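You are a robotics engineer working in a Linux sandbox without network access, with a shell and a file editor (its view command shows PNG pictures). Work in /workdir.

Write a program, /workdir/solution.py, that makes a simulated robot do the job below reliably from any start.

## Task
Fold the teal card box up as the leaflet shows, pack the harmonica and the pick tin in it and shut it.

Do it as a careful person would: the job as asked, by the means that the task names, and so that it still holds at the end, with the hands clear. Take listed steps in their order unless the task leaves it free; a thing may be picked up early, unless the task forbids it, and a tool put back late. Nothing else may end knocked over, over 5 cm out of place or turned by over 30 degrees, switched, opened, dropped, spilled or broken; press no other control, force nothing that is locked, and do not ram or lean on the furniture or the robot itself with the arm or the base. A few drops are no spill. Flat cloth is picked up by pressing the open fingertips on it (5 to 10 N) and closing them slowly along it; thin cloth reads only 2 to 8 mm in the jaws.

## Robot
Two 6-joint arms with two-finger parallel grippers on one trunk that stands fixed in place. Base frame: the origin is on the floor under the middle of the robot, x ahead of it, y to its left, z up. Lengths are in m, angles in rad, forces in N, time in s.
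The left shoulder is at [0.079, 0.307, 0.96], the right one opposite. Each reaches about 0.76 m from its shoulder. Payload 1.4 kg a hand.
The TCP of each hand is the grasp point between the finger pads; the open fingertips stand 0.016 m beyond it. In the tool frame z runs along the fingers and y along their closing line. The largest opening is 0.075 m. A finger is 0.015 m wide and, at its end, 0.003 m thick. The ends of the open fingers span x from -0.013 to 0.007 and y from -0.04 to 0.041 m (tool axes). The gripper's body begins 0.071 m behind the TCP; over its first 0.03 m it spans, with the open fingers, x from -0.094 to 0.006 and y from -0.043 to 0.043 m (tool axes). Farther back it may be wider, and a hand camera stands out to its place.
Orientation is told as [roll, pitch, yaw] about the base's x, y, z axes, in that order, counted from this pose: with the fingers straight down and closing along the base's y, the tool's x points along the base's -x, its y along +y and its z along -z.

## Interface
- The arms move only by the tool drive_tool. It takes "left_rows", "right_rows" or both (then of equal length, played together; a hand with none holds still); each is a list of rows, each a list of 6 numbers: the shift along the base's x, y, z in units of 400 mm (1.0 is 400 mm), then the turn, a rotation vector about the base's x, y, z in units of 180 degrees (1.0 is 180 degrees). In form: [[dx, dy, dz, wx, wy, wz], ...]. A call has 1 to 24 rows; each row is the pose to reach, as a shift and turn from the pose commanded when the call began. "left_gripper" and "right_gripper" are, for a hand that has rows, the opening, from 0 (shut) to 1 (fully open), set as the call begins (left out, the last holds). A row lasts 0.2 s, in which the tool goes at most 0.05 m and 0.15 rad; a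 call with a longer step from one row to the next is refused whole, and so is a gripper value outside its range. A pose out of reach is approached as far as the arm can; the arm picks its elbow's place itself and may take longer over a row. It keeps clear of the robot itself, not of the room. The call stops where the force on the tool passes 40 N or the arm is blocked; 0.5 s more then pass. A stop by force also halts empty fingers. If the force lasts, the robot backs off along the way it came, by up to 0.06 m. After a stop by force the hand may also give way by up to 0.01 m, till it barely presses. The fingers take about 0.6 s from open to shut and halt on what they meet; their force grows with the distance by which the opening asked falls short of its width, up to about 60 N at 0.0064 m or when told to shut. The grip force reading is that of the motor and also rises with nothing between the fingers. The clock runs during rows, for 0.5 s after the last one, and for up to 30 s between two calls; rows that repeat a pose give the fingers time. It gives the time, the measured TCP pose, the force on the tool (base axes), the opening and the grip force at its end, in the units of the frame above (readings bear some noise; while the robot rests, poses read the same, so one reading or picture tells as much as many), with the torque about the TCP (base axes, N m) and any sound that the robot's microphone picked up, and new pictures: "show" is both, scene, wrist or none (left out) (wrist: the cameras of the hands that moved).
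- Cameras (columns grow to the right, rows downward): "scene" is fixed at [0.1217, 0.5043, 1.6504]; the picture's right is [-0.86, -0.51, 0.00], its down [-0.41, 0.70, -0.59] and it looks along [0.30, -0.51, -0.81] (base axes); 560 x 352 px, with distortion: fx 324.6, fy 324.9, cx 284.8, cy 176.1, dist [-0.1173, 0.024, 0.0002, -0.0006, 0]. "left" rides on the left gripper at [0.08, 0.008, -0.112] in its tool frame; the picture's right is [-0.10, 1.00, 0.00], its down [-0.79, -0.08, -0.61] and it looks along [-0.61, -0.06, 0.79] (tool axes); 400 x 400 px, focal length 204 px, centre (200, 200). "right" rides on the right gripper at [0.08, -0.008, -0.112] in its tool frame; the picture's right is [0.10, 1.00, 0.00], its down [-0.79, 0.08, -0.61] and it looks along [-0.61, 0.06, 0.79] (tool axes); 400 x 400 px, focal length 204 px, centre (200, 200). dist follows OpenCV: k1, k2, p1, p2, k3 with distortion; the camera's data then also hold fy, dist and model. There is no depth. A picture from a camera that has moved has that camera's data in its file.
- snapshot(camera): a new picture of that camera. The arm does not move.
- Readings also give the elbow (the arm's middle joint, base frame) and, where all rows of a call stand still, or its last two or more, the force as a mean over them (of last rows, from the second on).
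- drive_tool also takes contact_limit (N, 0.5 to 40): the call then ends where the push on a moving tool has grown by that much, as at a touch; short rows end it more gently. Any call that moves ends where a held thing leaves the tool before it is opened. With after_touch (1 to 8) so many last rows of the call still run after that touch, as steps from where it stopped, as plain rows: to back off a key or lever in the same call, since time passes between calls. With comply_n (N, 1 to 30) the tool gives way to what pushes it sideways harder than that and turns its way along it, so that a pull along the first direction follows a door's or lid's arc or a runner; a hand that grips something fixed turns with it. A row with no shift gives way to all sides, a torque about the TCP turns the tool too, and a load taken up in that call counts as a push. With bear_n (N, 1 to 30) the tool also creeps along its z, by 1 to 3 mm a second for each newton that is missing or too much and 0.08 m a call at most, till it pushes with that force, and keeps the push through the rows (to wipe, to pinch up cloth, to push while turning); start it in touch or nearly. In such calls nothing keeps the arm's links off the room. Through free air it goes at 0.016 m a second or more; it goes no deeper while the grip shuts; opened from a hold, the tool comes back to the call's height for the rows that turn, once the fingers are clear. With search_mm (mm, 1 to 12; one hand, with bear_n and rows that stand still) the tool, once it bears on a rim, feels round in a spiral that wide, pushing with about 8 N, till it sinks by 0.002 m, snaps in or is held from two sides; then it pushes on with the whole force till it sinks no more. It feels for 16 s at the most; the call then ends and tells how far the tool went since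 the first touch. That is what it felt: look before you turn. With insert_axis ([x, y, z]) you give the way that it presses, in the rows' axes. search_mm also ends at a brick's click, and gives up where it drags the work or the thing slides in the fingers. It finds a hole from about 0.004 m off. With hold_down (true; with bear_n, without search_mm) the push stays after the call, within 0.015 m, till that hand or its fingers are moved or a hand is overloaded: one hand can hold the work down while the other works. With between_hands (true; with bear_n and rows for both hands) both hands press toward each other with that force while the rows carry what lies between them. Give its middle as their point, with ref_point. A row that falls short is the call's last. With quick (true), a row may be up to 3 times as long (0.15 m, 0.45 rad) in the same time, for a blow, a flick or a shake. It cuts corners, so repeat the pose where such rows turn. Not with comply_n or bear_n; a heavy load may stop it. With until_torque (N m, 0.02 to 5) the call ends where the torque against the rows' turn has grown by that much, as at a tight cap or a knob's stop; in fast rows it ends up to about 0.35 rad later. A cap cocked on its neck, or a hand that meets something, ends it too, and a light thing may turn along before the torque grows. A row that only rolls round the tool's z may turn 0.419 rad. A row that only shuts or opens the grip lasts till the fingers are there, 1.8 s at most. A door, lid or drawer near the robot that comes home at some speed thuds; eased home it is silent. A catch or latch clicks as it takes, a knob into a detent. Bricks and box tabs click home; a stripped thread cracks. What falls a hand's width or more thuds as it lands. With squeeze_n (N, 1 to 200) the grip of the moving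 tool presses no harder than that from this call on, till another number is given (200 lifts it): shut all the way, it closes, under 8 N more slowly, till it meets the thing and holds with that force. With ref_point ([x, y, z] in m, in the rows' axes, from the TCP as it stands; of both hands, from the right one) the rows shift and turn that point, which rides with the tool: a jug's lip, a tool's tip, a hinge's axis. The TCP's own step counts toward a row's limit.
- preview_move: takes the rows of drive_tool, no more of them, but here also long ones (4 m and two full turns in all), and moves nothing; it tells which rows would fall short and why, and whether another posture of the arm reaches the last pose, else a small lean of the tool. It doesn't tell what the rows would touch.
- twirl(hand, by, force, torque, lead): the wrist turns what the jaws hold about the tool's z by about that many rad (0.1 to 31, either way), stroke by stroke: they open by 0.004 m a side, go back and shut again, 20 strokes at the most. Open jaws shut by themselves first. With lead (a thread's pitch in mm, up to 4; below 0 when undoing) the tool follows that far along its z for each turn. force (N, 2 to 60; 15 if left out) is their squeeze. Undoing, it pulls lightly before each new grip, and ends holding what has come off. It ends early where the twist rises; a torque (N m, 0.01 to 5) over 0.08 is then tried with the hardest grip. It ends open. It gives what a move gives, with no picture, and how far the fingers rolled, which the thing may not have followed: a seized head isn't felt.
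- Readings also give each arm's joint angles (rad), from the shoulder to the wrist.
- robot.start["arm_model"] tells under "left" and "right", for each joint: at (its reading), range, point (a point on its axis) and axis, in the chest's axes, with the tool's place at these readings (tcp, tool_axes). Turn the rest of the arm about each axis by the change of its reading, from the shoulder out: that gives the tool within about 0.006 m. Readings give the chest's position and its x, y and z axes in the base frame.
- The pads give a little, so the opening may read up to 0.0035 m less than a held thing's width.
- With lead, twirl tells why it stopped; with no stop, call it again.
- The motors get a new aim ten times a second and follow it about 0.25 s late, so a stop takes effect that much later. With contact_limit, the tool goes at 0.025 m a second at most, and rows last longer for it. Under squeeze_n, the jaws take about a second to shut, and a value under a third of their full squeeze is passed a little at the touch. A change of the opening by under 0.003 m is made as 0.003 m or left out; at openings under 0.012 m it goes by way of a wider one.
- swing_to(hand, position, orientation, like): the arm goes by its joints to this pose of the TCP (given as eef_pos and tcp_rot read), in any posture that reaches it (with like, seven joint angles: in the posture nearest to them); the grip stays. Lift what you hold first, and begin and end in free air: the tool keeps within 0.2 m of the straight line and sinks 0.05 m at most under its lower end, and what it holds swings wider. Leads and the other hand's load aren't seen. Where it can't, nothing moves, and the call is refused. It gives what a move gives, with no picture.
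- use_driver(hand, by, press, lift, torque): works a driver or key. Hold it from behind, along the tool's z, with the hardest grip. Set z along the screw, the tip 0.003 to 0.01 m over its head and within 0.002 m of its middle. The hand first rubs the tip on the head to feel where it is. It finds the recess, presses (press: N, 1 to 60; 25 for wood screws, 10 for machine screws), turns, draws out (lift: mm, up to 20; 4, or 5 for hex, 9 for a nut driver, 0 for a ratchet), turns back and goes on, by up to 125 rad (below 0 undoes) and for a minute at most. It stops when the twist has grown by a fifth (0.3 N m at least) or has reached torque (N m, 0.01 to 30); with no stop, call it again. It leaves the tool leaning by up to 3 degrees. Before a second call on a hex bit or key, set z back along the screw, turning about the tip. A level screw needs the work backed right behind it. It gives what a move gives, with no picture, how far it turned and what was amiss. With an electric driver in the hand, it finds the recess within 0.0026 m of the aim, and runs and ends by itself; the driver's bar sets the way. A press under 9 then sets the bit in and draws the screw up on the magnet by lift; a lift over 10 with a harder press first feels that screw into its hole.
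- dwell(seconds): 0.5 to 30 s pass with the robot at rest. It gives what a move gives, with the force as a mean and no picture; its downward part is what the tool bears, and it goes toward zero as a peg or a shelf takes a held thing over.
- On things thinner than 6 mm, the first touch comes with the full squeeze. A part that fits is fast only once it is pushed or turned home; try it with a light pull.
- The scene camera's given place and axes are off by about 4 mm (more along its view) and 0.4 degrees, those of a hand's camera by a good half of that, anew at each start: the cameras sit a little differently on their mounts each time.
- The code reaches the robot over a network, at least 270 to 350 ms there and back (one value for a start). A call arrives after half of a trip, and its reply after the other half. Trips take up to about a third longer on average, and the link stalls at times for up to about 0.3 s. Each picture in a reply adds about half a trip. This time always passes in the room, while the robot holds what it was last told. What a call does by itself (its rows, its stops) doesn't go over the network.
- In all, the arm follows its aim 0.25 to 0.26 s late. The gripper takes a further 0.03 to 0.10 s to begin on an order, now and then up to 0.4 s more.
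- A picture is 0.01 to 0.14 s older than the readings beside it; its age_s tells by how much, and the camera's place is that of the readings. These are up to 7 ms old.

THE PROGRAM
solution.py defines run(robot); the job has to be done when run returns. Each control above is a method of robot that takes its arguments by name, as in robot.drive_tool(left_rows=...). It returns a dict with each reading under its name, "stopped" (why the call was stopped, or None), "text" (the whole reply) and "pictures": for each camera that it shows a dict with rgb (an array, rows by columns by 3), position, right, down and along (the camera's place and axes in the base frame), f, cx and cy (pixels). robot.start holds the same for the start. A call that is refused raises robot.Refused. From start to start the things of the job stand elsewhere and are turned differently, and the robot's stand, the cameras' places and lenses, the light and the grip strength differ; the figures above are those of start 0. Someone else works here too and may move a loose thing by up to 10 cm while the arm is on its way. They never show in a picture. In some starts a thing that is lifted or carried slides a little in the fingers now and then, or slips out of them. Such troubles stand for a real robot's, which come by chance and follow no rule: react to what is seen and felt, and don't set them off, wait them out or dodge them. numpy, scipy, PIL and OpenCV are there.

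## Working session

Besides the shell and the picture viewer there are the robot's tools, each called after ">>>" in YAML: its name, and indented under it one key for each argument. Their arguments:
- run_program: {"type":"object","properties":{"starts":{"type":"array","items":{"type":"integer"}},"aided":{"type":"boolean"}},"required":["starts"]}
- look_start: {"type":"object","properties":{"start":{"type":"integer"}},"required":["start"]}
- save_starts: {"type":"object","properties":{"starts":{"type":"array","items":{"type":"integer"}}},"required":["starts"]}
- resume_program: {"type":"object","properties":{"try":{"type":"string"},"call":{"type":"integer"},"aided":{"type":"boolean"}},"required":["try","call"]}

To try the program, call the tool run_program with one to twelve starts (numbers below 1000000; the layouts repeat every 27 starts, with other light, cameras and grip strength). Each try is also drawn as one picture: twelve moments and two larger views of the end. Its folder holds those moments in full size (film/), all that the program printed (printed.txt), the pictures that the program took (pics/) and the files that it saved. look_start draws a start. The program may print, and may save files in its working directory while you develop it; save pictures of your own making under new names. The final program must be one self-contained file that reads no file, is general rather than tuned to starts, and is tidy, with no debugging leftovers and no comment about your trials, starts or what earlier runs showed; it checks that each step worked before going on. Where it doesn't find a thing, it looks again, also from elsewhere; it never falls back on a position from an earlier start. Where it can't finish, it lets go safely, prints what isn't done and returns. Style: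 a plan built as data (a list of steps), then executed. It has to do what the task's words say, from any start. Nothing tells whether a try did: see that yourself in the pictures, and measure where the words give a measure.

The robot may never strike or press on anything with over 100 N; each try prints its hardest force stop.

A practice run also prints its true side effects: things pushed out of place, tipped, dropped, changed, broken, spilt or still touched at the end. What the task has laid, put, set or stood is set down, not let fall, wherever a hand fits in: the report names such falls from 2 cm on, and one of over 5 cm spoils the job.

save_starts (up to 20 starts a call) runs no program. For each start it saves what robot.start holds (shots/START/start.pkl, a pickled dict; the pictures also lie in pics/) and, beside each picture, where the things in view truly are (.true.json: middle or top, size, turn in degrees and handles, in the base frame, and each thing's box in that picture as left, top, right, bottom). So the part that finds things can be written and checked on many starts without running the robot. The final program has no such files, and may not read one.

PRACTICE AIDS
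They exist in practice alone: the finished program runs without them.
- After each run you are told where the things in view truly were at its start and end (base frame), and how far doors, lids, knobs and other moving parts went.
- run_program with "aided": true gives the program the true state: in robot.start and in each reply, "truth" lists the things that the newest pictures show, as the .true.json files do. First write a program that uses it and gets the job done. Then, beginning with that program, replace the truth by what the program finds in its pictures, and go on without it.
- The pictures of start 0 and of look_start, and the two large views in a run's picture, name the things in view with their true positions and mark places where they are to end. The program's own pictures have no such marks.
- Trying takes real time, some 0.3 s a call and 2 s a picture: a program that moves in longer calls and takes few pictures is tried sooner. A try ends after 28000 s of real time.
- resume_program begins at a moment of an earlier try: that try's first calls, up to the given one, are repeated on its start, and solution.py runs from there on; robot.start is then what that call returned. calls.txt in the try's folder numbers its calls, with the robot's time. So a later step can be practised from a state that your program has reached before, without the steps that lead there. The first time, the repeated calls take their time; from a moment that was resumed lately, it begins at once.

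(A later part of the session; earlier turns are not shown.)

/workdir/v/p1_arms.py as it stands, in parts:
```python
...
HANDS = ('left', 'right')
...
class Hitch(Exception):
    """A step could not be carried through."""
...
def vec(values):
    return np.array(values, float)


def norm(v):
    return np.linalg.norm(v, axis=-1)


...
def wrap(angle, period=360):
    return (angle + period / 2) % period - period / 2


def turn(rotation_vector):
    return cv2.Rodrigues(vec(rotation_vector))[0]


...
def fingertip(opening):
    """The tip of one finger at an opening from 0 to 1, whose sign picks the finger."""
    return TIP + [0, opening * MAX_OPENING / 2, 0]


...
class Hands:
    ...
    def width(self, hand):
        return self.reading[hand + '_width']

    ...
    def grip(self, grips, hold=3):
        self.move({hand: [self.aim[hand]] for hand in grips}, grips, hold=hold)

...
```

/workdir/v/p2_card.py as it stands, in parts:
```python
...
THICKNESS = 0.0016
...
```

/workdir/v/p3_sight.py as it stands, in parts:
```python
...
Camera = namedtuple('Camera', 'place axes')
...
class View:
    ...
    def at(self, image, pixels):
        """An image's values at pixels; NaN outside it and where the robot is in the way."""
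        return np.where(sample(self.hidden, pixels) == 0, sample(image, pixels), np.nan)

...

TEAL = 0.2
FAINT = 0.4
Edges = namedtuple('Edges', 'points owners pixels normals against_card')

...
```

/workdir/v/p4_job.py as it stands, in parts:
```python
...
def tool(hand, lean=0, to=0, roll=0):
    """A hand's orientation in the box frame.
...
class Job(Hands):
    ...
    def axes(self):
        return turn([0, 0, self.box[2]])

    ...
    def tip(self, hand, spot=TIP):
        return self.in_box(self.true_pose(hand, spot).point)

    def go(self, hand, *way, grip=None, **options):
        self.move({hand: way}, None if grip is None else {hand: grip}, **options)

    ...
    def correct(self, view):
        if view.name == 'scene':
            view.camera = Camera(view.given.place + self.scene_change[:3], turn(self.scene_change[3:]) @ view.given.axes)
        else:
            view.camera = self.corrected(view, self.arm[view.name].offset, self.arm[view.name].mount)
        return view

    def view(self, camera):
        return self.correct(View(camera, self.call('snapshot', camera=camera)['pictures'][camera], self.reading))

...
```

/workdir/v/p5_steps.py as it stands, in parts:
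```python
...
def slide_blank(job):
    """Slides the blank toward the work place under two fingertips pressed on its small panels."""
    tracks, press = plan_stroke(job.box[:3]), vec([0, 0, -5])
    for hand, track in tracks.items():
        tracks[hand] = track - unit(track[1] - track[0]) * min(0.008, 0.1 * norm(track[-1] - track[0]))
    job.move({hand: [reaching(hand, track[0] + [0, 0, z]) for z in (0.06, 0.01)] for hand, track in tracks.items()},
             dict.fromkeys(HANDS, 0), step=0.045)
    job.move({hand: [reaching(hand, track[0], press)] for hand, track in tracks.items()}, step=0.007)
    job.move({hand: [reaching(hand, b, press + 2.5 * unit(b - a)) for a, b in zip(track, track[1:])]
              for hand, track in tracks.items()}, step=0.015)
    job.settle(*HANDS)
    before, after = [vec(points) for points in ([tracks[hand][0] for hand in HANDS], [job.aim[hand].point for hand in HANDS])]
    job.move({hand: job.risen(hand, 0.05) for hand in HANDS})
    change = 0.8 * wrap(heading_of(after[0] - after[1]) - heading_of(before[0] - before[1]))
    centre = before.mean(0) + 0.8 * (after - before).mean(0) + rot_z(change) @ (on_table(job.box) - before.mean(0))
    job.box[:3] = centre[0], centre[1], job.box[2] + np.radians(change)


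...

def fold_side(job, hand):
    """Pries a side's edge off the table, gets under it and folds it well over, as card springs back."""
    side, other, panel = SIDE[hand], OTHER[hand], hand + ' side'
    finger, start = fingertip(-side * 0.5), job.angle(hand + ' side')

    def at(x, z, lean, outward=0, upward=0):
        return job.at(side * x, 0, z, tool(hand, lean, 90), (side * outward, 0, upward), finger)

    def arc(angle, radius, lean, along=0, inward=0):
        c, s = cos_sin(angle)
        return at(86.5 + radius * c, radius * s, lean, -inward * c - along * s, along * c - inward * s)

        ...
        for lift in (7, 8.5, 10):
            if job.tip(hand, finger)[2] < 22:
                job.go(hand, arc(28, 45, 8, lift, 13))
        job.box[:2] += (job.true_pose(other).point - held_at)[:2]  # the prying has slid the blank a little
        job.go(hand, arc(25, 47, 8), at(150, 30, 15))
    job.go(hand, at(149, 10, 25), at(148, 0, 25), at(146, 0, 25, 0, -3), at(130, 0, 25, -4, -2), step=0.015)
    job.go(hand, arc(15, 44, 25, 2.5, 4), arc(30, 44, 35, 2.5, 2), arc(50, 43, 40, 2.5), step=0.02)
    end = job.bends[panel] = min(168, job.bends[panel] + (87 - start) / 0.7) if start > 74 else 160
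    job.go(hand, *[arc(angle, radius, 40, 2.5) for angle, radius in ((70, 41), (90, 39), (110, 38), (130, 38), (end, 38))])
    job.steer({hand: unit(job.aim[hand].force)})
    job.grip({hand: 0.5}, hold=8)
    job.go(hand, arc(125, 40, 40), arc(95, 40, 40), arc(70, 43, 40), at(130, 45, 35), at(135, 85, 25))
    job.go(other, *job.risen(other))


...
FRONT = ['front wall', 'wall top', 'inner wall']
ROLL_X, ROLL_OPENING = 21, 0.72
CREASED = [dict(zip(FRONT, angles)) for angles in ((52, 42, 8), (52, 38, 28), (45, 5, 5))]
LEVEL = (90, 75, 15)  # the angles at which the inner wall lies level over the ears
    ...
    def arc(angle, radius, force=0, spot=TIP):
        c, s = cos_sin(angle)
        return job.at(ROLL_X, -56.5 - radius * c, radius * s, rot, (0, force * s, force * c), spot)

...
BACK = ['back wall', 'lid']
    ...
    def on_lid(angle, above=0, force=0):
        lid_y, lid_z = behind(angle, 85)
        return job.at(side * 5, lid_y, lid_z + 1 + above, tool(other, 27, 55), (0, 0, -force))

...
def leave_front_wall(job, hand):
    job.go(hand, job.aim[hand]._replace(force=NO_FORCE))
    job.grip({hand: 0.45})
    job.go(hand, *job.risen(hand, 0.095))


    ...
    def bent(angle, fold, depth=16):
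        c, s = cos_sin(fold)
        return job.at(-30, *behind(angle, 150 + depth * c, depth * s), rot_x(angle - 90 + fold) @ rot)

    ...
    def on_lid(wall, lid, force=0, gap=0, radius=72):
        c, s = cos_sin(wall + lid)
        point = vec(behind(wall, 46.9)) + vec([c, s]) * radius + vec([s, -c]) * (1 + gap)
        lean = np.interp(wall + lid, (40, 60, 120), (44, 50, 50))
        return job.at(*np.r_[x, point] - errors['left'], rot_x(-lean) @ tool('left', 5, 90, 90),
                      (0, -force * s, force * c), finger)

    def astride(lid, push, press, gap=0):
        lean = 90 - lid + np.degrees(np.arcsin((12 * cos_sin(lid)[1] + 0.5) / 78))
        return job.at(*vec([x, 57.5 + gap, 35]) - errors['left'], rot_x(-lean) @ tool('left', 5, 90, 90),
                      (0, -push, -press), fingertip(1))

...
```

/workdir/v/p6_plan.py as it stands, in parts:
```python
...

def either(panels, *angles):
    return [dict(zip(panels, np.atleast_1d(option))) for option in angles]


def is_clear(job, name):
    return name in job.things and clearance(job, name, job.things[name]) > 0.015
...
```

```bash
cd /workdir; sed -n 300,600p v/p5_steps.py
```

```text
    """Folds the back wall up, and presses down the inner wall, which the tilt can lift a little."""
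    tilt_box(job, 'back wall', (25, 20, 53), (7, 16, 26, 36, 46, 56, 66), 45, LID_PLACE)
    for way in (((75, 0), (56, 0), (49, 0)), ((48, 15),), ((48, 0), (75, 0))):
        job.move({hand: [job.at(SIDE[hand] * 56, -53, z, tool(hand, 25, 90), (0, 0, -force)) for z, force in way]
                  for hand in HANDS}, dict.fromkeys(HANDS, 0), step=0.02, hold=1)


BACK = ['back wall', 'lid']


# ---------------------------------------------------------------- the lid

def behind(slope, radius, above=0):
    """Y and Z of a point on, or above, the back wall and lid as they lie open at a slope."""
    c, s = cos_sin(slope)
    return 56.7 + radius * c - above * s, radius * s + above * c


def fold_wing(job, hand):
    """One hand presses the lid on the table while the other sweeps its wing flat."""
    side, other, slope = SIDE[hand], OTHER[hand], job.angle('back wall')
    wing, y = hand + ' lid wing', 168

    def on_lid(angle, above=0, force=0):
        lid_y, lid_z = behind(angle, 85)
        return job.at(side * 5, lid_y, lid_z + 1 + above, tool(other, 27, 55), (0, 0, -force))

    def at(x, y, z, lean, force=NO_FORCE):
        return job.at(side * x, y, z, tool(hand, lean, 78), force)

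    def arc(angle, radius, lean, force=0):
        c, s = cos_sin(angle)
        return at(82 + radius * c, y, radius * s + 2, lean, (-side * force * s, 0, force * c))

    job.go(hand, at(170, y, 100, 45), at(150, y, 45, 45), at(106, y, 5, 45), grip=0, step=0.04)
    job.go(other, on_lid(slope, 80), on_lid(slope, 5), grip=0)
    job.move({other: [on_lid(slope / 2, 0, 2), on_lid(0, 0, 5), on_lid(0, 0, 17)],
              hand: [at(100, y, 6, 45), at(100, y, 8, 45, (-side * 2, 0, 0.5))]}, step=0.02)
    job.go(hand, arc(35, 28, 45, 3.5), arc(65, 26, 42, 4), arc(95, 24, 37, 4.5), at(66, y, 23, 35, (-side * 5, 0, -1.5)),
           step=0.02, hold=1)
    job.steer({hand: unit(job.aim[hand].force)})
    job.go(hand, arc(152, 28, 35, 8), arc(176, 29, 35, 12), step=0.02, hold=2)
    job.go(hand, *[arc(angle, 33, 35) for angle in (165, 140, 110, 80)], at(110, y, 60, 35), at(135, y - 20, 120, 35))
    job.go(other, on_lid(0), on_lid(slope / 2), on_lid(slope, 5), on_lid(slope, 90))


def take_front_wall(job, hand, x, lean):
    rot = tool(hand, lean, 90, 90)
    job.go(hand, job.at(SIDE[hand] * x, -53.2, 95, rot), job.at(SIDE[hand] * x, -53.2, 26, rot), grip=0.45)
    job.grip({hand: 0}, hold=4)


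def leave_front_wall(job, hand):
    job.go(hand, job.aim[hand]._replace(force=NO_FORCE))
    job.grip({hand: 0.45})
    job.go(hand, *job.risen(hand, 0.095))


def fold_flap(job):
    """Raises the lid by its flap, and turns the flap down between the fingers."""
    rot = tool('left', 35, 90, 90)
    slope = job.angle('back wall') + 0.75 * job.angle('lid')

    def hook(angle, force, below=22, beyond=0, opening=0.8):
        y, z = behind(angle, 188)
        return job.at(-30, y + beyond, z - below, rot_x(np.interp(angle, (45, 80), (10, 0))) @ rot,
                      (0, -force, 0), fingertip(opening))

    def bent(angle, fold, depth=16):
        c, s = cos_sin(fold)
        return job.at(-30, *behind(angle, 150 + depth * c, depth * s), rot_x(angle - 90 + fold) @ rot)

    job.go('left', job.at(-150, 60, 170, tool('left', 35, 85, 45)), step=0.045)
    take_front_wall(job, 'right', 50, 44)
    job.go('right', job.aim['right']._replace(force=vec([0, 0, -3])))
    job.go('left', hook(slope, 0, -45, 16), hook(slope, 0, 22, 16), grip=0.8)
    job.go('left', *map(hook, np.linspace(slope + 2, 86, 5), (3.5, 2.5, 1.5, 1, 1)), step=0.02)
    for opening in (0.55, 0.3, 0):
        job.go('left', hook(86, 1, opening=opening), grip=opening)
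    job.go('left', *[bent(np.interp(fold, (0, 80), (86, 55)), fold) for fold in np.linspace(0, 115, 6)], hold=6)
    job.go('left', bent(48, 90), bent(48, 60))
    job.grip({'left': 0.3})
    job.go('left', bent(48, 60, 70), job.at(-120, 70, 190, tool('left', 25, 85, 70)))
    leave_front_wall(job, 'right')


def move_box(job, place):
    """Takes the box by its front wall and sets it down at a place."""
    job.step_aside('right')
    take_front_wall(job, 'left', 20, 22)
    start, held = job.box[:3].copy(), job.aim['left']
    way = []
    for share, lift in ((0, 0.003), (0.33, 0.003), (0.67, 0.003), (1, 0.003), (1, 0)):
        change = turn([0, 0, wrap(place[2] - start[2], 2 * np.pi) * share])
        centre = on_table(start + (place - start) * share, lift)
        way.append(Pose(centre + change @ (held.point - on_table(start)), change @ held.rot))
    job.go('left', *way, step=0.02, carrying=True)
    job.box[:3] = place
    leave_front_wall(job, 'left')
    job.go('left', *job.risen('left', 0.15))


def shut_lid(job):
    """The left hand brings the lid over and down while the right one tucks its flap in.

    One left finger lies on the lid; the other backs the back wall against the push on the flap.
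    """
    x, finger, right_rot = 50, fingertip(-1.08), rot_x(49) @ tool('right', roll=-90)
    wall, lid, errors = job.angle('back wall'), job.angle('lid'), dict.fromkeys(HANDS, 0)

    def right_at(x, y, z, force=NO_FORCE):
        return job.at(*vec([x, y, z]) - errors['right'], right_rot, force)

    def on_lid(wall, lid, force=0, gap=0, radius=72):
        c, s = cos_sin(wall + lid)
        point = vec(behind(wall, 46.9)) + vec([c, s]) * radius + vec([s, -c]) * (1 + gap)
        lean = np.interp(wall + lid, (40, 60, 120), (44, 50, 50))
        return job.at(*np.r_[x, point] - errors['left'], rot_x(-lean) @ tool('left', 5, 90, 90),
                      (0, -force * s, force * c), finger)

    def astride(lid, push, press, gap=0):
        lean = 90 - lid + np.degrees(np.arcsin((12 * cos_sin(lid)[1] + 0.5) / 78))
        return job.at(*vec([x, 57.5 + gap, 35]) - errors['left'], rot_x(-lean) @ tool('left', 5, 90, 90),
                      (0, -push, -press), fingertip(1))

    def on_flap(lid, fold, force=0, gap=0, radius=29):
        (c, s), (flap_c, flap_s) = cos_sin(lid), cos_sin(lid + fold - 90)
        crease, along, outward = vec([56.7 - 103.2 * s, 47.3 + 103.2 * c]), -vec([flap_c, flap_s]), vec([-flap_s, flap_c])
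        return right_at(x, *crease + along * radius + outward * (2 + gap), (0, *-force * outward))

    def tuck(lid, fold, radius, push, press):
        flap = on_flap(lid, fold, max(2.5, norm(job.aim['right'].force)), radius=radius)
        job.move({'left': [astride(lid, push, press)], 'right': [flap]}, step=0.015, hold=1)
        job.steer({'right': unit(flap.force)}, most=5, beyond=0.003)

    behind_lid = on_lid(wall, lid, gap=22)
    job.move({'left': [behind_lid._replace(point=on_table(behind_lid.point, 0.18))],
              'right': [right_at(86.5, -40, 120)]}, {'left': 1, 'right': 0}, hold=1)
    errors['right'] = job.sight_error('right')
    errors['left'] = errors['right'] * [1, 1, 0]
    job.go('right', right_at(86.5, -14, 60), right_at(86.5, -14, 48), right_at(86.5, -14, 48, (1, 0, -14)))
    job.go('left', behind_lid._replace(point=behind_lid.point + job.axes() @ [0, 0.02, 0.045]), on_lid(wall, lid, gap=14))
    job.go('left', *[on_lid(angle, lid, 1.5) for angle in np.linspace(wall + 5, 90, 4)], step=0.02)
    job.go('left', *[on_lid(90, angle, 4, radius=radius) for angle, radius in ((15, 72), (30, 68), (42, 64)) if angle > lid],
           astride(47, 2, 2, gap=4), astride(48, 5, 2), step=0.012, hold=2)
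    errors['left'][1] = 57.5 - job.tip('left', fingertip(1))[1]
    job.go('left', astride(48, 0.5, 1.5))
    job.go('right', right_at(86.5, -14, 48), right_at(88, -26, 58), right_at(100, -85, 85), right_at(x, -85, 120),
           on_flap(48, 59, gap=12))
    job.move({'left': [astride(50, 0.5, 1)], 'right': [on_flap(50, 70, 2.5)]}, step=0.015)
    for stage in ((53, 88, 29, 1.5, 1), (57, 108, 29, 2.7, 1), (64, 110, 29, 2.7, 1.5), (75, 106, 22, 2.7, 2.5)):
        tuck(*stage)
    job.move({'left': [astride(78, 0, 3)], 'right': [right_at(x, -75, 66)]}, step=0.015)
    job.move({'left': [astride(88, 0, 4)], 'right': [right_at(70, -70, 76), right_at(84, -36, 72)]}, step=0.015)
    job.move({'left': [astride(88, 0, 0)], 'right': [right_at(84, -36, 48), right_at(84, -36, 48, (0, 0, -13))]},
             step=0.012, hold=2)
    job.go('right', right_at(84, -36, 48), right_at(84, -60, 70), right_at(84, -90, 80))
    job.go('left', *[astride(lid, 0, 0, gap) for lid, gap in ((84, 4), (66, 6), (48, 10))], on_lid(70, 40, gap=20), step=0.02)
    job.move({hand: job.risen(hand, 0.17) for hand in HANDS})


# ---------------------------------------------------------------- the harmonica and the pick tin

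Grasp = namedtuple('Grasp', 'rot heading lean opening')


def footprint(name, thing):
    """Points along a thing's middle line; it covers half its width around them."""
    kind = KINDS[name]
    return thing.xy + np.outer(np.linspace(-0.5, 0.5, 5) * (kind.length - kind.width), cos_sin(thing.heading))


def clearance(job, name, thing):
    """How far a thing lies from the blank's whole course and from where the hands will work."""
    places = [job.box[:3]]
    for _ in range(5):
        places += [next_place(places[-1], share) for share in (0.25, 0.5, 0.75, 1)]
    points = footprint(name, thing)
    course = np.concatenate([(EDGE[::4] @ turn([0, 0, place[2]]).T)[:, :2] + place[:2] for place in places])
    return min(norm(course - points[:, None]).min(), abs(points[:, 1]).min() - 0.19) - KINDS[name].width / 2


def obstacles(job, name):
    """Points over which a finger cannot come down: the box's raised panels and the other thing."""
    card = placed(panel_frames(job.box), EDGE, EDGE_OWNER)
    ring = vec(cos_sin(np.arange(0, 360, 20))).T
    others = [point + ring * KINDS[other].width / 2
              for other, thing in job.things.items() if other != name for point in footprint(other, thing)]
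    return np.concatenate([card[card[:, 2] > TABLE + 0.008, :2], *others])


def grasp_for(job, name, thing):
    """The best way to take a thing across its width: upright, and with room for the fingers."""
    kind, options, around = KINDS[name], [], obstacles(job, name)
    toward = to_shoulder(kind.hand, thing.xy)
    is_round = kind.length == kind.width
    for heading in heading_of(toward) + np.arange(-75, 76, 15) if is_round else thing.heading + vec([0, 180]):
        fingers = thing.xy + np.outer((1, -1), cos_sin(heading + 90)) * (kind.width / 2 + 0.008)
        room = min(norm(around - fingers[:, None]).min(), 0.025)
        for lean in range(0, 50, 5):
            rot = leaning(toward, lean) @ level_tool(heading)
            joints, miss = job.arm[kind.hand].solve(Pose(on_table(thing.xy, 0.004), rot))
            cost = miss * 2e4 + lean + 100 * abs(rot[2, 1]) + 3 * abs(joints[5]) - 2000 * room
            options.append((cost, Grasp(rot, heading, lean, min(kind.width + 0.008 + 0.8 * room, MAX_OPENING))))
            if miss < 1e-4:
                break
    return min(options, key=lambda option: option[0])[1]


def take(job, name):
    """Grasps a thing, looking at it once more from close by."""
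    kind = KINDS[name]
    hand = kind.hand
    job.step_aside(OTHER[hand])
    for _ in range(4):
        thing = job.things[name]
        grasp = grasp_for(job, name, thing)
        job.go(hand, *[Pose(on_table(thing.xy, z), grasp.rot) for z in (0.13, 0.075)], grip=1, step=0.045)
        job.find(name, near=thing)
        if norm(job.things[name].xy - thing.xy) < 0.02 and abs(wrap(job.things[name].heading - thing.heading, 180)) < 15:
            break
    thing = job.things[name]
    grasp = grasp_for(job, name, thing)
    lowest = 0.004 + abs(grasp.rot[2, 1]) * grasp.opening / 2
    job.go(hand, *[Pose(on_table(thing.xy, z), grasp.rot) for z in (0.06, 0.04, 0.025, 0.012, lowest)],
           grip=grasp.opening / MAX_OPENING, step=0.02)
    if job.true_pose(hand).point[2] > TABLE + lowest + 0.009:
        raise Hitch('the fingers did not get down beside the ' + name)
    job.grip({hand: 0}, hold=4)
    job.handled.add(name)
    if not kind.least_width < job.width(hand) < kind.width + 0.004:
        raise Hitch('the fingers missed the ' + name)
    return grasp


def carry(job, name, goal, lift):
    """Takes a thing over to a place and sets it down there, or else puts it back."""
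    kind = KINDS[name]
    hand, grasp, thing = kind.hand, take(job, name), job.things[name]
    held, width, along = job.true_pose(hand), job.width(hand), vec([*cos_sin(grasp.heading), 0])
    foot = on_table(held.point + along * (along @ (on_table(thing.xy) - held.point)))
    spot, level = TIP + (foot - held.point) @ held.rot, turn(along * np.arcsin(held.rot[2, 1])) @ grasp.rot
    easy = heading_of(to_shoulder(hand, (thing.xy + goal.xy) / 2))
    swivel = wrap(goal.heading - easy) - wrap(grasp.heading - easy)

    def on_way(share, height, force=0):
        return Pose(on_table(foot[:2] + (goal.xy - foot[:2]) * share, height), rot_z(swivel * share) @ level,
                    vec([0, 0, -force]), spot)

    def set_down(start, end):
        job.go(hand, *[on_way(share, lift) for share in (start, 0.5, end)], carrying=True)
        if job.width(hand) < kind.least_width:
            raise Hitch(f'the {name} slipped out')
        job.go(hand, on_way(end, 0.009), on_way(end, 0, 1.5), step=0.012, carrying=True)
        return job.true_pose(hand, spot).point[2] < TABLE + 0.012

    job.things[name] = goal if set_down(0, 1) or not set_down(1, 0) else thing
    job.grip({hand: (width + 0.009) / MAX_OPENING})
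    job.go(hand, *job.risen(hand, 0.09))
    job.find(name, near=job.things[name])


def set_aside(job, name):
    """Lays a thing beside the work place, out of the blank's way."""
    y, thing = -SIDE[KINDS[name].hand], job.whereabouts(name)
    spots = [Thing(vec([x, y * far]), 180) for x in (0.4, 0.44) for far in (0.25, 0.28, 0.31, 0.34)]
    spot = max(spots, key=lambda s: min(clearance(job, name, s), 0.05) - 0.05 * norm(s.xy - thing.xy))
    carry(job, name, spot, 0.015)


def pack(job, name):
    if grasp_for(job, name, job.whereabouts(name)).lean > 15:
        set_aside(job, name)
    x, y, heading = KINDS[name].in_box
    carry(job, name, Thing(on_blank(job.box, vec([x, y, 0]) / 1000)[:2], heading + np.degrees(job.box[2])), 0.064)


def is_packed(job, name):
    if name not in job.things:
        return False
    x, y, _ = vec([job.in_box(on_table(point)) for point in footprint(name, job.things[name])]).T
    half = KINDS[name].width * 500
    return abs(x).max() + half < 80 and y.min() - half > -44 and y.max() + half < 56
```

```bash
cd /workdir; ls runs | tail -20; cat v/L v/S; for r in runs/086_* runs/091_* runs/097_*; do echo $r; awk '/^== .*lid flap/{f=1} /^== .*pack/{f=0} f' $r/log.txt | grep -E '^#' | sed -n 8,14p | cut -c1-90; done | head -80
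```

```text
085_start14
086_start28
086_start30
086_start32
086_start33
086_start35
086_start37
086_start38
086_start39
087_start38
088_start35
089_start35
090_start35
091_start37
092_start38
093_start38
094_start38
095_start38
096_start2
097_start35
#!/bin/bash
# L run [grep-pattern] : log of a run
for d in /workdir/runs/$1*; do echo "##### $d"; grep -E "${2:-.}" $d/log.txt | cut -c1-${3:-190}; done
#!/bin/bash
# S run : steps that were repeated, troubles, and the wall top's angle over time
for d in /workdir/runs/$1*; do echo "## $(basename $d) $(grep '^==' $d/log.txt | sed 's/== \[[0-9]*\] //;s/ (real.*//' | uniq -c | awk '$1>1{$1=$1; printf "%s; ",$0}') wt: $(grep TRUE $d/log.txt | grep -o 'wt=[0-9]*' | cut -c4- | uniq | tr '\n' ' ')"; grep -E 'PRINT|REFUSED|Traceback|passed its limit|out of reach|blocked|thud' $d/log.txt | grep -v 'ALL DONE' | cut -c1-200; done
runs/086_start28
#229 488s l -30,67,166 aim -30,70,166 f 0,-1,0 w22.5 | 
#230 489s l -31,66,166 aim -30,70,166 f 0,-1,0 w2.1 | 
#231 493s l -30,128,126 aim -30,127,126 f 0,0,0 w2.1 | 
#232 496s l -30,153,127 aim -30,152,127 f 0,0,0 w2.1 | 
#233 499s l -30,152,128 aim -30,152,127 f 0,0,0 w22.1 | 
#234 501s l -119,69,188 aim -120,70,190 f 0,0,0 w22.1 | 
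#235 502s r 50,-54,26 aim 50,-53,26 f 0,0,0 w8.7 | 
runs/086_start30
#214 449s l -29,67,167 aim -30,70,166 f 0,-1,0 w23.0 | 
#215 450s l -29,67,167 aim -30,70,166 f 0,-1,0 w2.0 | 
#216 455s l -31,128,126 aim -30,127,126 f 0,0,0 w2.0 | 
#217 458s l -29,153,129 aim -30,152,127 f 0,0,0 w2.0 | 
#218 459s l -30,153,130 aim -30,152,127 f 0,0,0 w22.0 | 
#219 462s l -120,70,189 aim -120,70,190 f 0,0,0 w22.0 | 
#220 463s r 49,-52,27 aim 50,-53,26 f 0,0,0 w8.6 | 
runs/086_start32
#230 487s l -28,68,167 aim -30,70,166 f -0,-1,0 w22.7 | 
#231 488s l -29,68,166 aim -30,70,166 f -0,-1,0 w2.2 | 
#232 493s l -30,128,128 aim -30,127,126 f 0,0,0 w1.9 | 
#233 496s l -28,153,129 aim -30,152,127 f 0,0,0 w1.9 | 
#234 498s l -28,154,129 aim -30,152,127 f 0,0,0 w23.0 | 
#235 500s l -117,71,189 aim -120,70,190 f 0,0,0 w23.0 | 
#236 501s r 50,-52,28 aim 50,-53,26 f 0,0,0 w8.6 | 
runs/086_start33
#250 514s l -29,67,166 aim -30,70,166 f 0,-1,0 w23.0 | 
#251 516s l -29,66,165 aim -30,70,166 f 0,-1,0 w2.1 | 
#252 520s l -28,128,127 aim -30,127,126 f 0,0,0 w2.1 | 
#253 523s l -29,152,129 aim -30,152,127 f 0,0,0 w2.1 | 
#254 525s l -29,152,129 aim -30,152,127 f 0,0,0 w22.1 | 
#255 527s l -118,71,189 aim -120,70,190 f 0,0,0 w22.1 | 
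#256 528s r 51,-52,28 aim 50,-53,26 f 0,0,0 w8.7 | 
runs/086_start35
#220 452s l -28,62,163 aim -30,70,166 f 0,-1,0 w22.8 | 
#221 453s l -30,62,165 aim -30,70,166 f 0,-1,0 w0.0 | 
#222 458s l -31,128,125 aim -30,127,126 f 0,0,0 w0.0 | 
#223 460s l -30,153,127 aim -30,152,127 f 0,0,0 w0.0 | 
#224 462s l -30,153,128 aim -30,152,127 f 0,0,0 w22.1 | 
#225 465s l -117,69,184 aim -120,70,190 f 0,0,0 w22.1 | 
#226 466s r 49,-51,29 aim 50,-53,26 f 0,0,0 w8.8 | 
runs/086_start37
#211 453s l -30,62,165 aim -30,70,166 f -0,-1,0 w22.1 | 
#212 454s l -30,63,166 aim -30,70,166 f -0,-1,0 w0.0 | 
#213 459s l -30,128,127 aim -30,127,126 f 0,0,0 w0.0 | 
#214 462s l -31,152,128 aim -30,152,127 f 0,0,0 w0.0 | 
#215 464s l -31,153,128 aim -30,152,127 f 0,0,0 w22.1 | 
#216 466s l -120,69,187 aim -120,70,190 f 0,0,0 w22.1 | 
#217 467s r 49,-53,28 aim 50,-53,26 f 0,0,0 w8.6 | 
runs/086_start38
#243 496s l -31,69,168 aim -30,70,166 f 0,-1,0 w23.0 | 
#244 497s l -31,68,169 aim -30,70,166 f 0,-1,0 w2.0 | 
#245 502s l -29,128,128 aim -30,127,126 f 0,0,0 w2.0 | 
#246 504s l -30,154,129 aim -30,152,127 f 0,0,0 w2.0 | 
#247 506s l -30,154,129 aim -30,152,127 f 0,0,0 w23.0 | 
#248 508s l -120,70,188 aim -120,70,190 f 0,0,0 w23.0 | 
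#249 510s r 49,-53,27 aim 50,-53,26 f 0,0,0 w8.7 | 
runs/086_start39
#225 484s l -27,67,166 aim -30,70,166 f -0,-1,0 w22.5 | 
#226 486s l -28,67,166 aim -30,70,166 f -0,-1,0 w2.0 | 
#227 491s l -28,128,130 aim -30,127,126 f 0,0,0 w2.0 | 
#228 494s l -28,153,129 aim -30,152,127 f 0,0,0 w2.0 | 
#229 496s l -28,153,130 aim -30,152,127 f 0,0,0 w22.0 | 
#230 498s l -120,69,188 aim -120,70,190 f 0,0,0 w22.0 | 
#231 499s r 50,-53,28 aim 50,-53,26 f 0,0,0 w8.8 | 
runs/091_start37
#218 456s l -31,67,166 aim -30,70,166 f -0,-1,0 w22.2 | 
#220 458s l -32,70,167 aim -30,70,166 f -0,-1,0 w1.9 | 
#222 463s l -32,129,126 aim -30,127,126 f 0,0,0 w1.9 | 
#224 466s l -30,153,128 aim -30,152,127 f 0,0,0 w1.9 | 
#226 469s l -31,154,129 aim -30,152,127 f 0,0,0 w22.1 | 
#228 472s l -120,69,187 aim -120,70,190 f 0,0,0 w22.1 | 
#230 474s r 50,-53,27 aim 50,-53,26 f 0,0,0 w8.6 | 
runs/097_start35
```

```bash
cd /workdir; python3 - <<'E'
import re
def sub(f,a,b):
    s=open(f).read(); assert s.count(a)==1,(f,a,s.count(a)); open(f,'w').write(s.replace(a,b))
f='v/p5_steps.py'
sub(f,'''    job.go('left', *[bent(np.interp(fold, (0, 80), (86, 55)), fold) for fold in np.linspace(0, 115, 6)], hold=6)
    job.go('left', bent(48, 90), bent(48, 60))
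    job.grip({'left': 0.3})
    job.go('left', bent(48, 60, 70), job.at(-120, 70, 190, tool('left', 25, 85, 70)))
    leave_front_wall(job, 'right')
''','''    is_held = job.width('left') > THICKNESS / 2
    if is_held:
        job.go('left', *[bent(np.interp(fold, (0, 80), (86, 55)), fold) for fold in np.linspace(0, 115, 6)], hold=6)
        job.go('left', bent(48, 90), bent(48, 60))
        job.grip({'left': 0.3})
        job.go('left', bent(48, 60, 70))
    job.go('left', job.at(-120, 70, 190, tool('left', 25, 85, 70)))
    leave_front_wall(job, 'right')
    return None if is_held else either(BACK, (35, 8))
''')
sub(f,'''    errors['left'][1] = 57.5 - job.tip('left', fingertip(1))[1]
''','''    errors['left'][1] = 57.5 - job.tip('left', fingertip(1))[1]
    if abs(errors['left'][1]) > 20:
        raise Hitch('the back wall is not where it was seen')
''')
sub(f,'''def fold_side(job, hand):''','''def either(panels, *angles):
    return [dict(zip(panels, np.atleast_1d(option))) for option in angles]


def fold_side(job, hand):''')
sub('v/p6_plan.py','''def either(panels, *angles):
    return [dict(zip(panels, np.atleast_1d(option))) for option in angles]


''','')
sub(f,"CREASED = [dict(zip(FRONT, angles)) for angles in ((52, 42, 8), (52, 38, 28), (45, 5, 5))]","CREASED = either(FRONT, (52, 42, 8), (52, 38, 28), (45, 5, 5))")
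sub('v/p3_sight.py','''TEAL = 0.2
FAINT = 0.4
''','''TEAL = 0.2  # a pixel that is more teal than this shows card
FAINT = 0.4  # what an edge of card against card counts for, beside one against the table
''')
E
awk 'length>120{print FILENAME": "FNR": "length}' v/p[1-6]_*.py; grep -h "errors\|SIGHT" runs/09[3-7]*/log.txt | head; awk '/^== .*shut the lid/{f=1} f' runs/096_start2/log.txt | grep -v '!!' | cut -c1-150 | head -50
```

```text
v/p4_job.py: 72: 121
v/p5_steps.py: 73: 126
v/p5_steps.py: 140: 123
v/p5_steps.py: 342: 121
v/p5_steps.py: 435: 122
v/p5_steps.py: 449: 122
v/p5_steps.py: 451: 125
v/p5_steps.py: 467: 126
v/p5_steps.py: 529: 121
   SIGHT {'left': '2,7,-4', 'right': '3,7,-1'}
   SIGHT 1,7,4
   SIGHT 2,6,4
   SIGHT 2,4,3
   SIGHT 2,6,3
   SIGHT 6,7,4
   SIGHT 7,5,5
== [290] shut the lid (real 0s)
#291 637s l 50,163,178 aim 50,164,180 f 0,0,0 w75.1 | r 84,-40,121 aim 87,-40,120 f 0,0,0 w0.0 | 
      spy (392,-18,0.0) wt=84 iw=95 
   SIGHT 2,4,3
#295 641s r 84,-21,44 aim 84,-18,45 f 1,0,-14 w0.0 | 
      spy (392,-17,0.0) wt=84 iw=95 
#297 644s l 49,156,67 aim 48,155,63 f 0,0,0 w75.1 | 
      spy (392,-17,0.0) wt=84 iw=95 
#299 647s l 45,53,117 aim 48,53,119 f -0,-1,-0 w75.1 | 
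      spy (392,-18,0.0) rbe=89 lbe=89 wt=84 iw=95 bw=86 l=6 
#301 650s l 45,50,38 aim 48,54,35 f 0,-5,-2 w75.1 | 
      spy (392,-18,0.0) rbe=90 lbe=90 wt=84 iw=95 bw=90 l=44 
#303 652s l 45,52,37 aim 48,50,35 f -0,-0,-2 w75.1 | 
      spy (392,-18,0.0) rbe=90 lbe=90 wt=84 iw=95 bw=90 l=45 
#305 656s r 44,-57,115 aim 48,-56,118 f 0,0,0 w0.0 | 
      spy (392,-18,0.0) rbe=90 lbe=90 wt=84 iw=95 bw=90 l=45 
#307 658s l 45,51,36 aim 48,50,35 f -0,-0,-1 w75.1 | r 46,-53,96 aim 48,-52,98 f -0,1,-2 w0.0 | 
      spy (392,-19,0.0) rbe=90 lbe=90 wt=84 iw=95 bw=90 l=49 lf=79 
#310 661s l 46,51,35 aim 48,50,35 f -0,-0,-1 w75.1 | r 46,-50,85 aim 48,-49,85 f -0,2,-2 w0.0 | 
      spy (392,-19,0.0) rbe=90 lbe=90 wt=84 iw=95 bw=90 l=52 lf=91 
#313 663s l 46,53,35 aim 48,50,35 f -0,-0,-1 w74.7 | r 48,-45,75 aim 48,-44,73 f -0,2,-1 w0.0 | 
      spy (392,-18,1.0) rbe=90 lbe=90 wt=84 iw=95 bw=90 l=57 lf=101 
#316 666s l 47,53,35 aim 48,50,35 f -0,-1,-1 w75.1 | 
      spy (392,-18,1.0) rbe=90 lbe=90 wt=84 iw=95 bw=90 l=57 lf=101 
#318 668s l 47,52,35 aim 48,50,35 f -0,-1,-1 w75.1 | 
      spy (392,-18,1.0) rbe=90 lbe=90 wt=84 iw=95 bw=90 l=57 lf=101 
#320 670s l 47,52,35 aim 48,50,35 f -0,-2,-1 w75.1 | 
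      spy (392,-18,1.0) rbe=90 lbe=90 wt=84 iw=95 bw=90 l=57 lf=101 
#322 671s l 47,52,36 aim 48,50,35 f -0,-2,-1 w75.1 | 
      spy (392,-18,1.0) rbe=90 lbe=90 wt=84 iw=95 bw=90 l=57 lf=102 
#324 673s l 47,51,36 aim 48,50,35 f 0,-2,-2 w75.1 | r 48,-45,64 aim 48,-47,61 f 0,2,-0 w0.0 | 
      spy (392,-18,1.0) rbe=90 lbe=90 wt=84 iw=95 bw=90 l=63 lf=105 
#327 676s l 47,52,35 aim 48,50,35 f -0,-2,-2 w75.1 | r 48,-48,52 aim 48,-49,49 f 0,2,-0 w0.0 | 
      spy (392,-18,1.0) rbe=90 lbe=90 wt=84 iw=95 bw=90 l=74 lf=102 
#330 679s l 47,52,36 aim 48,50,35 f 0,0,-3 w75.1 | r 46,-79,59 aim 48,-79,63 f 0,0,0 w0.0 | 
      spy (392,-21,0.0) rbe=89 lbe=89 wt=84 iw=95 bw=88 l=79 lf=96 
#333 682s l 46,53,32 aim 48,50,35 f 0,0,-4 w75.1 | r 79,-41,70 aim 82,-40,69 f 0,0,0 w0.0 | 
      spy (392,-21,0.0) rbe=90 lbe=90 wt=84 iw=95 bw=88 l=92 lf=87 
#336 686s l 48,51,34 aim 48,50,35 f 0,0,0 w75.1 | r 81,-41,44 aim 82,-40,45 f 0,0,-13 w0.0 | 
      spy (392,-21,0.0) rbe=89 lbe=89 wt=84 iw=95 bw=87 l=94 lf=86 
#339 689s r 78,-94,70 aim 82,-94,77 f 0,0,0 w0.0 | 
      spy (392,-21,0.0) rbe=89 lbe=89 wt=84 iw=95 bw=87 l=94 lf=86 
#341 692s l 48,61,117 aim 48,61,119 f 0,0,0 w75.1 | 
      spy (392,-21,0.0) rbe=89 lbe=89 wt=84 iw=95 bw=87 l=94 lf=86 
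#343 695s l 48,87,165 aim 48,87,170 f 0,0,0 w75.1 | r 79,-94,164 aim 82,-94,170 f 0,0,0 w0.0 | 
      spy (392,-21,0.0) rbe=89 lbe=89 wt=84 iw=95 bw=87 l=94 lf=86 
#346 700s l 60,91,178 aim 59,90,180 f 0,0,0 w0.0 | r -1,-91,176 aim 1,-90,180 f 0,0,0 w0.0 | 
      spy (392,-21,0.0) rbe=89 wt=84 iw=95 bw=87 l=94 lf=86 
   TRUE (392,-21,0.0) rs=89 rfe=90 lfe=90 rbe=89 fw=89 wt=84 iw=95 bw=87 l=94 lf=86 rlw=94 llw=93  
   err (-5.9,-2.9,-0.8) rbe-6 [1.8s] share 0.90
```

```bash
cd /workdir; python3 - <<'E'
def sub(f,a,b):
    s=open(f).read(); assert s.count(a)==1,(f,a,s.count(a)); open(f,'w').write(s.replace(a,b))
sub('v/p4_job.py','''            view.camera = Camera(view.given.place + self.scene_change[:3], turn(self.scene_change[3:]) @ view.given.axes)
''','''            shift, change = self.scene_change[:3], turn(self.scene_change[3:])
            view.camera = Camera(view.given.place + shift, change @ view.given.axes)
''')
f='v/p5_steps.py'
sub(f,'''    before, after = [vec(points) for points in ([tracks[hand][0] for hand in HANDS], [job.aim[hand].point for hand in HANDS])]
''','''    before, after = vec([tracks[hand][0] for hand in HANDS]), vec([job.aim[hand].point for hand in HANDS])
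''')
sub(f,'''    job.go(hand, *[arc(angle, radius, 40, 2.5) for angle, radius in ((70, 41), (90, 39), (110, 38), (130, 38), (end, 38))])
''','''    job.go(hand, *[arc(angle, radius, 40, 2.5)
                   for angle, radius in ((70, 41), (90, 39), (110, 38), (130, 38), (end, 38))])
''')
sub(f,'''    job.go(hand, arc(35, 28, 45, 3.5), arc(65, 26, 42, 4), arc(95, 24, 37, 4.5), at(66, y, 23, 35, (-side * 5, 0, -1.5)),
           step=0.02, hold=1)
''','''    job.go(hand, arc(35, 28, 45, 3.5), arc(65, 26, 42, 4), arc(95, 24, 37, 4.5),
           at(66, y, 23, 35, (-side * 5, 0, -1.5)), step=0.02, hold=1)
''')
sub(f,'''        crease, along, outward = vec([56.7 - 103.2 * s, 47.3 + 103.2 * c]), -vec([flap_c, flap_s]), vec([-flap_s, flap_c])
''','''        crease = vec([56.7 - 103.2 * s, 47.3 + 103.2 * c])
        along, outward = -vec([flap_c, flap_s]), vec([-flap_s, flap_c])
''')
sub(f,'''    job.go('left', behind_lid._replace(point=behind_lid.point + job.axes() @ [0, 0.02, 0.045]), on_lid(wall, lid, gap=14))
''','''    job.go('left', behind_lid._replace(point=behind_lid.point + job.axes() @ [0, 0.02, 0.045]),
           on_lid(wall, lid, gap=14))
''')
sub(f,'''    job.go('left', *[on_lid(90, angle, 4, radius=radius) for angle, radius in ((15, 72), (30, 68), (42, 64)) if angle > lid],
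           astride(47, 2, 2, gap=4), astride(48, 5, 2), step=0.012, hold=2)
''','''    over = [on_lid(90, angle, 4, radius=radius) for angle, radius in ((15, 72), (30, 68), (42, 64)) if angle > lid]
    job.go('left', *over, astride(47, 2, 2, gap=4), astride(48, 5, 2), step=0.012, hold=2)
''')
sub(f,'''    job.go('left', *[astride(lid, 0, 0, gap) for lid, gap in ((84, 4), (66, 6), (48, 10))], on_lid(70, 40, gap=20), step=0.02)
''','''    job.go('left', *[astride(angle, 0, 0, gap) for angle, gap in ((84, 4), (66, 6), (48, 10))],
           on_lid(70, 40, gap=20), step=0.02)
''')
sub(f,'''        if norm(job.things[name].xy - thing.xy) < 0.02 and abs(wrap(job.things[name].heading - thing.heading, 180)) < 15:
''','''        seen = job.things[name]
        if norm(seen.xy - thing.xy) < 0.02 and abs(wrap(seen.heading - thing.heading, 180)) < 15:
''')
E
awk 'length>120{print FILENAME": "FNR": "length}' v/p[1-6]_*.py; v/mk "resume='auto'"
```

```text
(no output)
```

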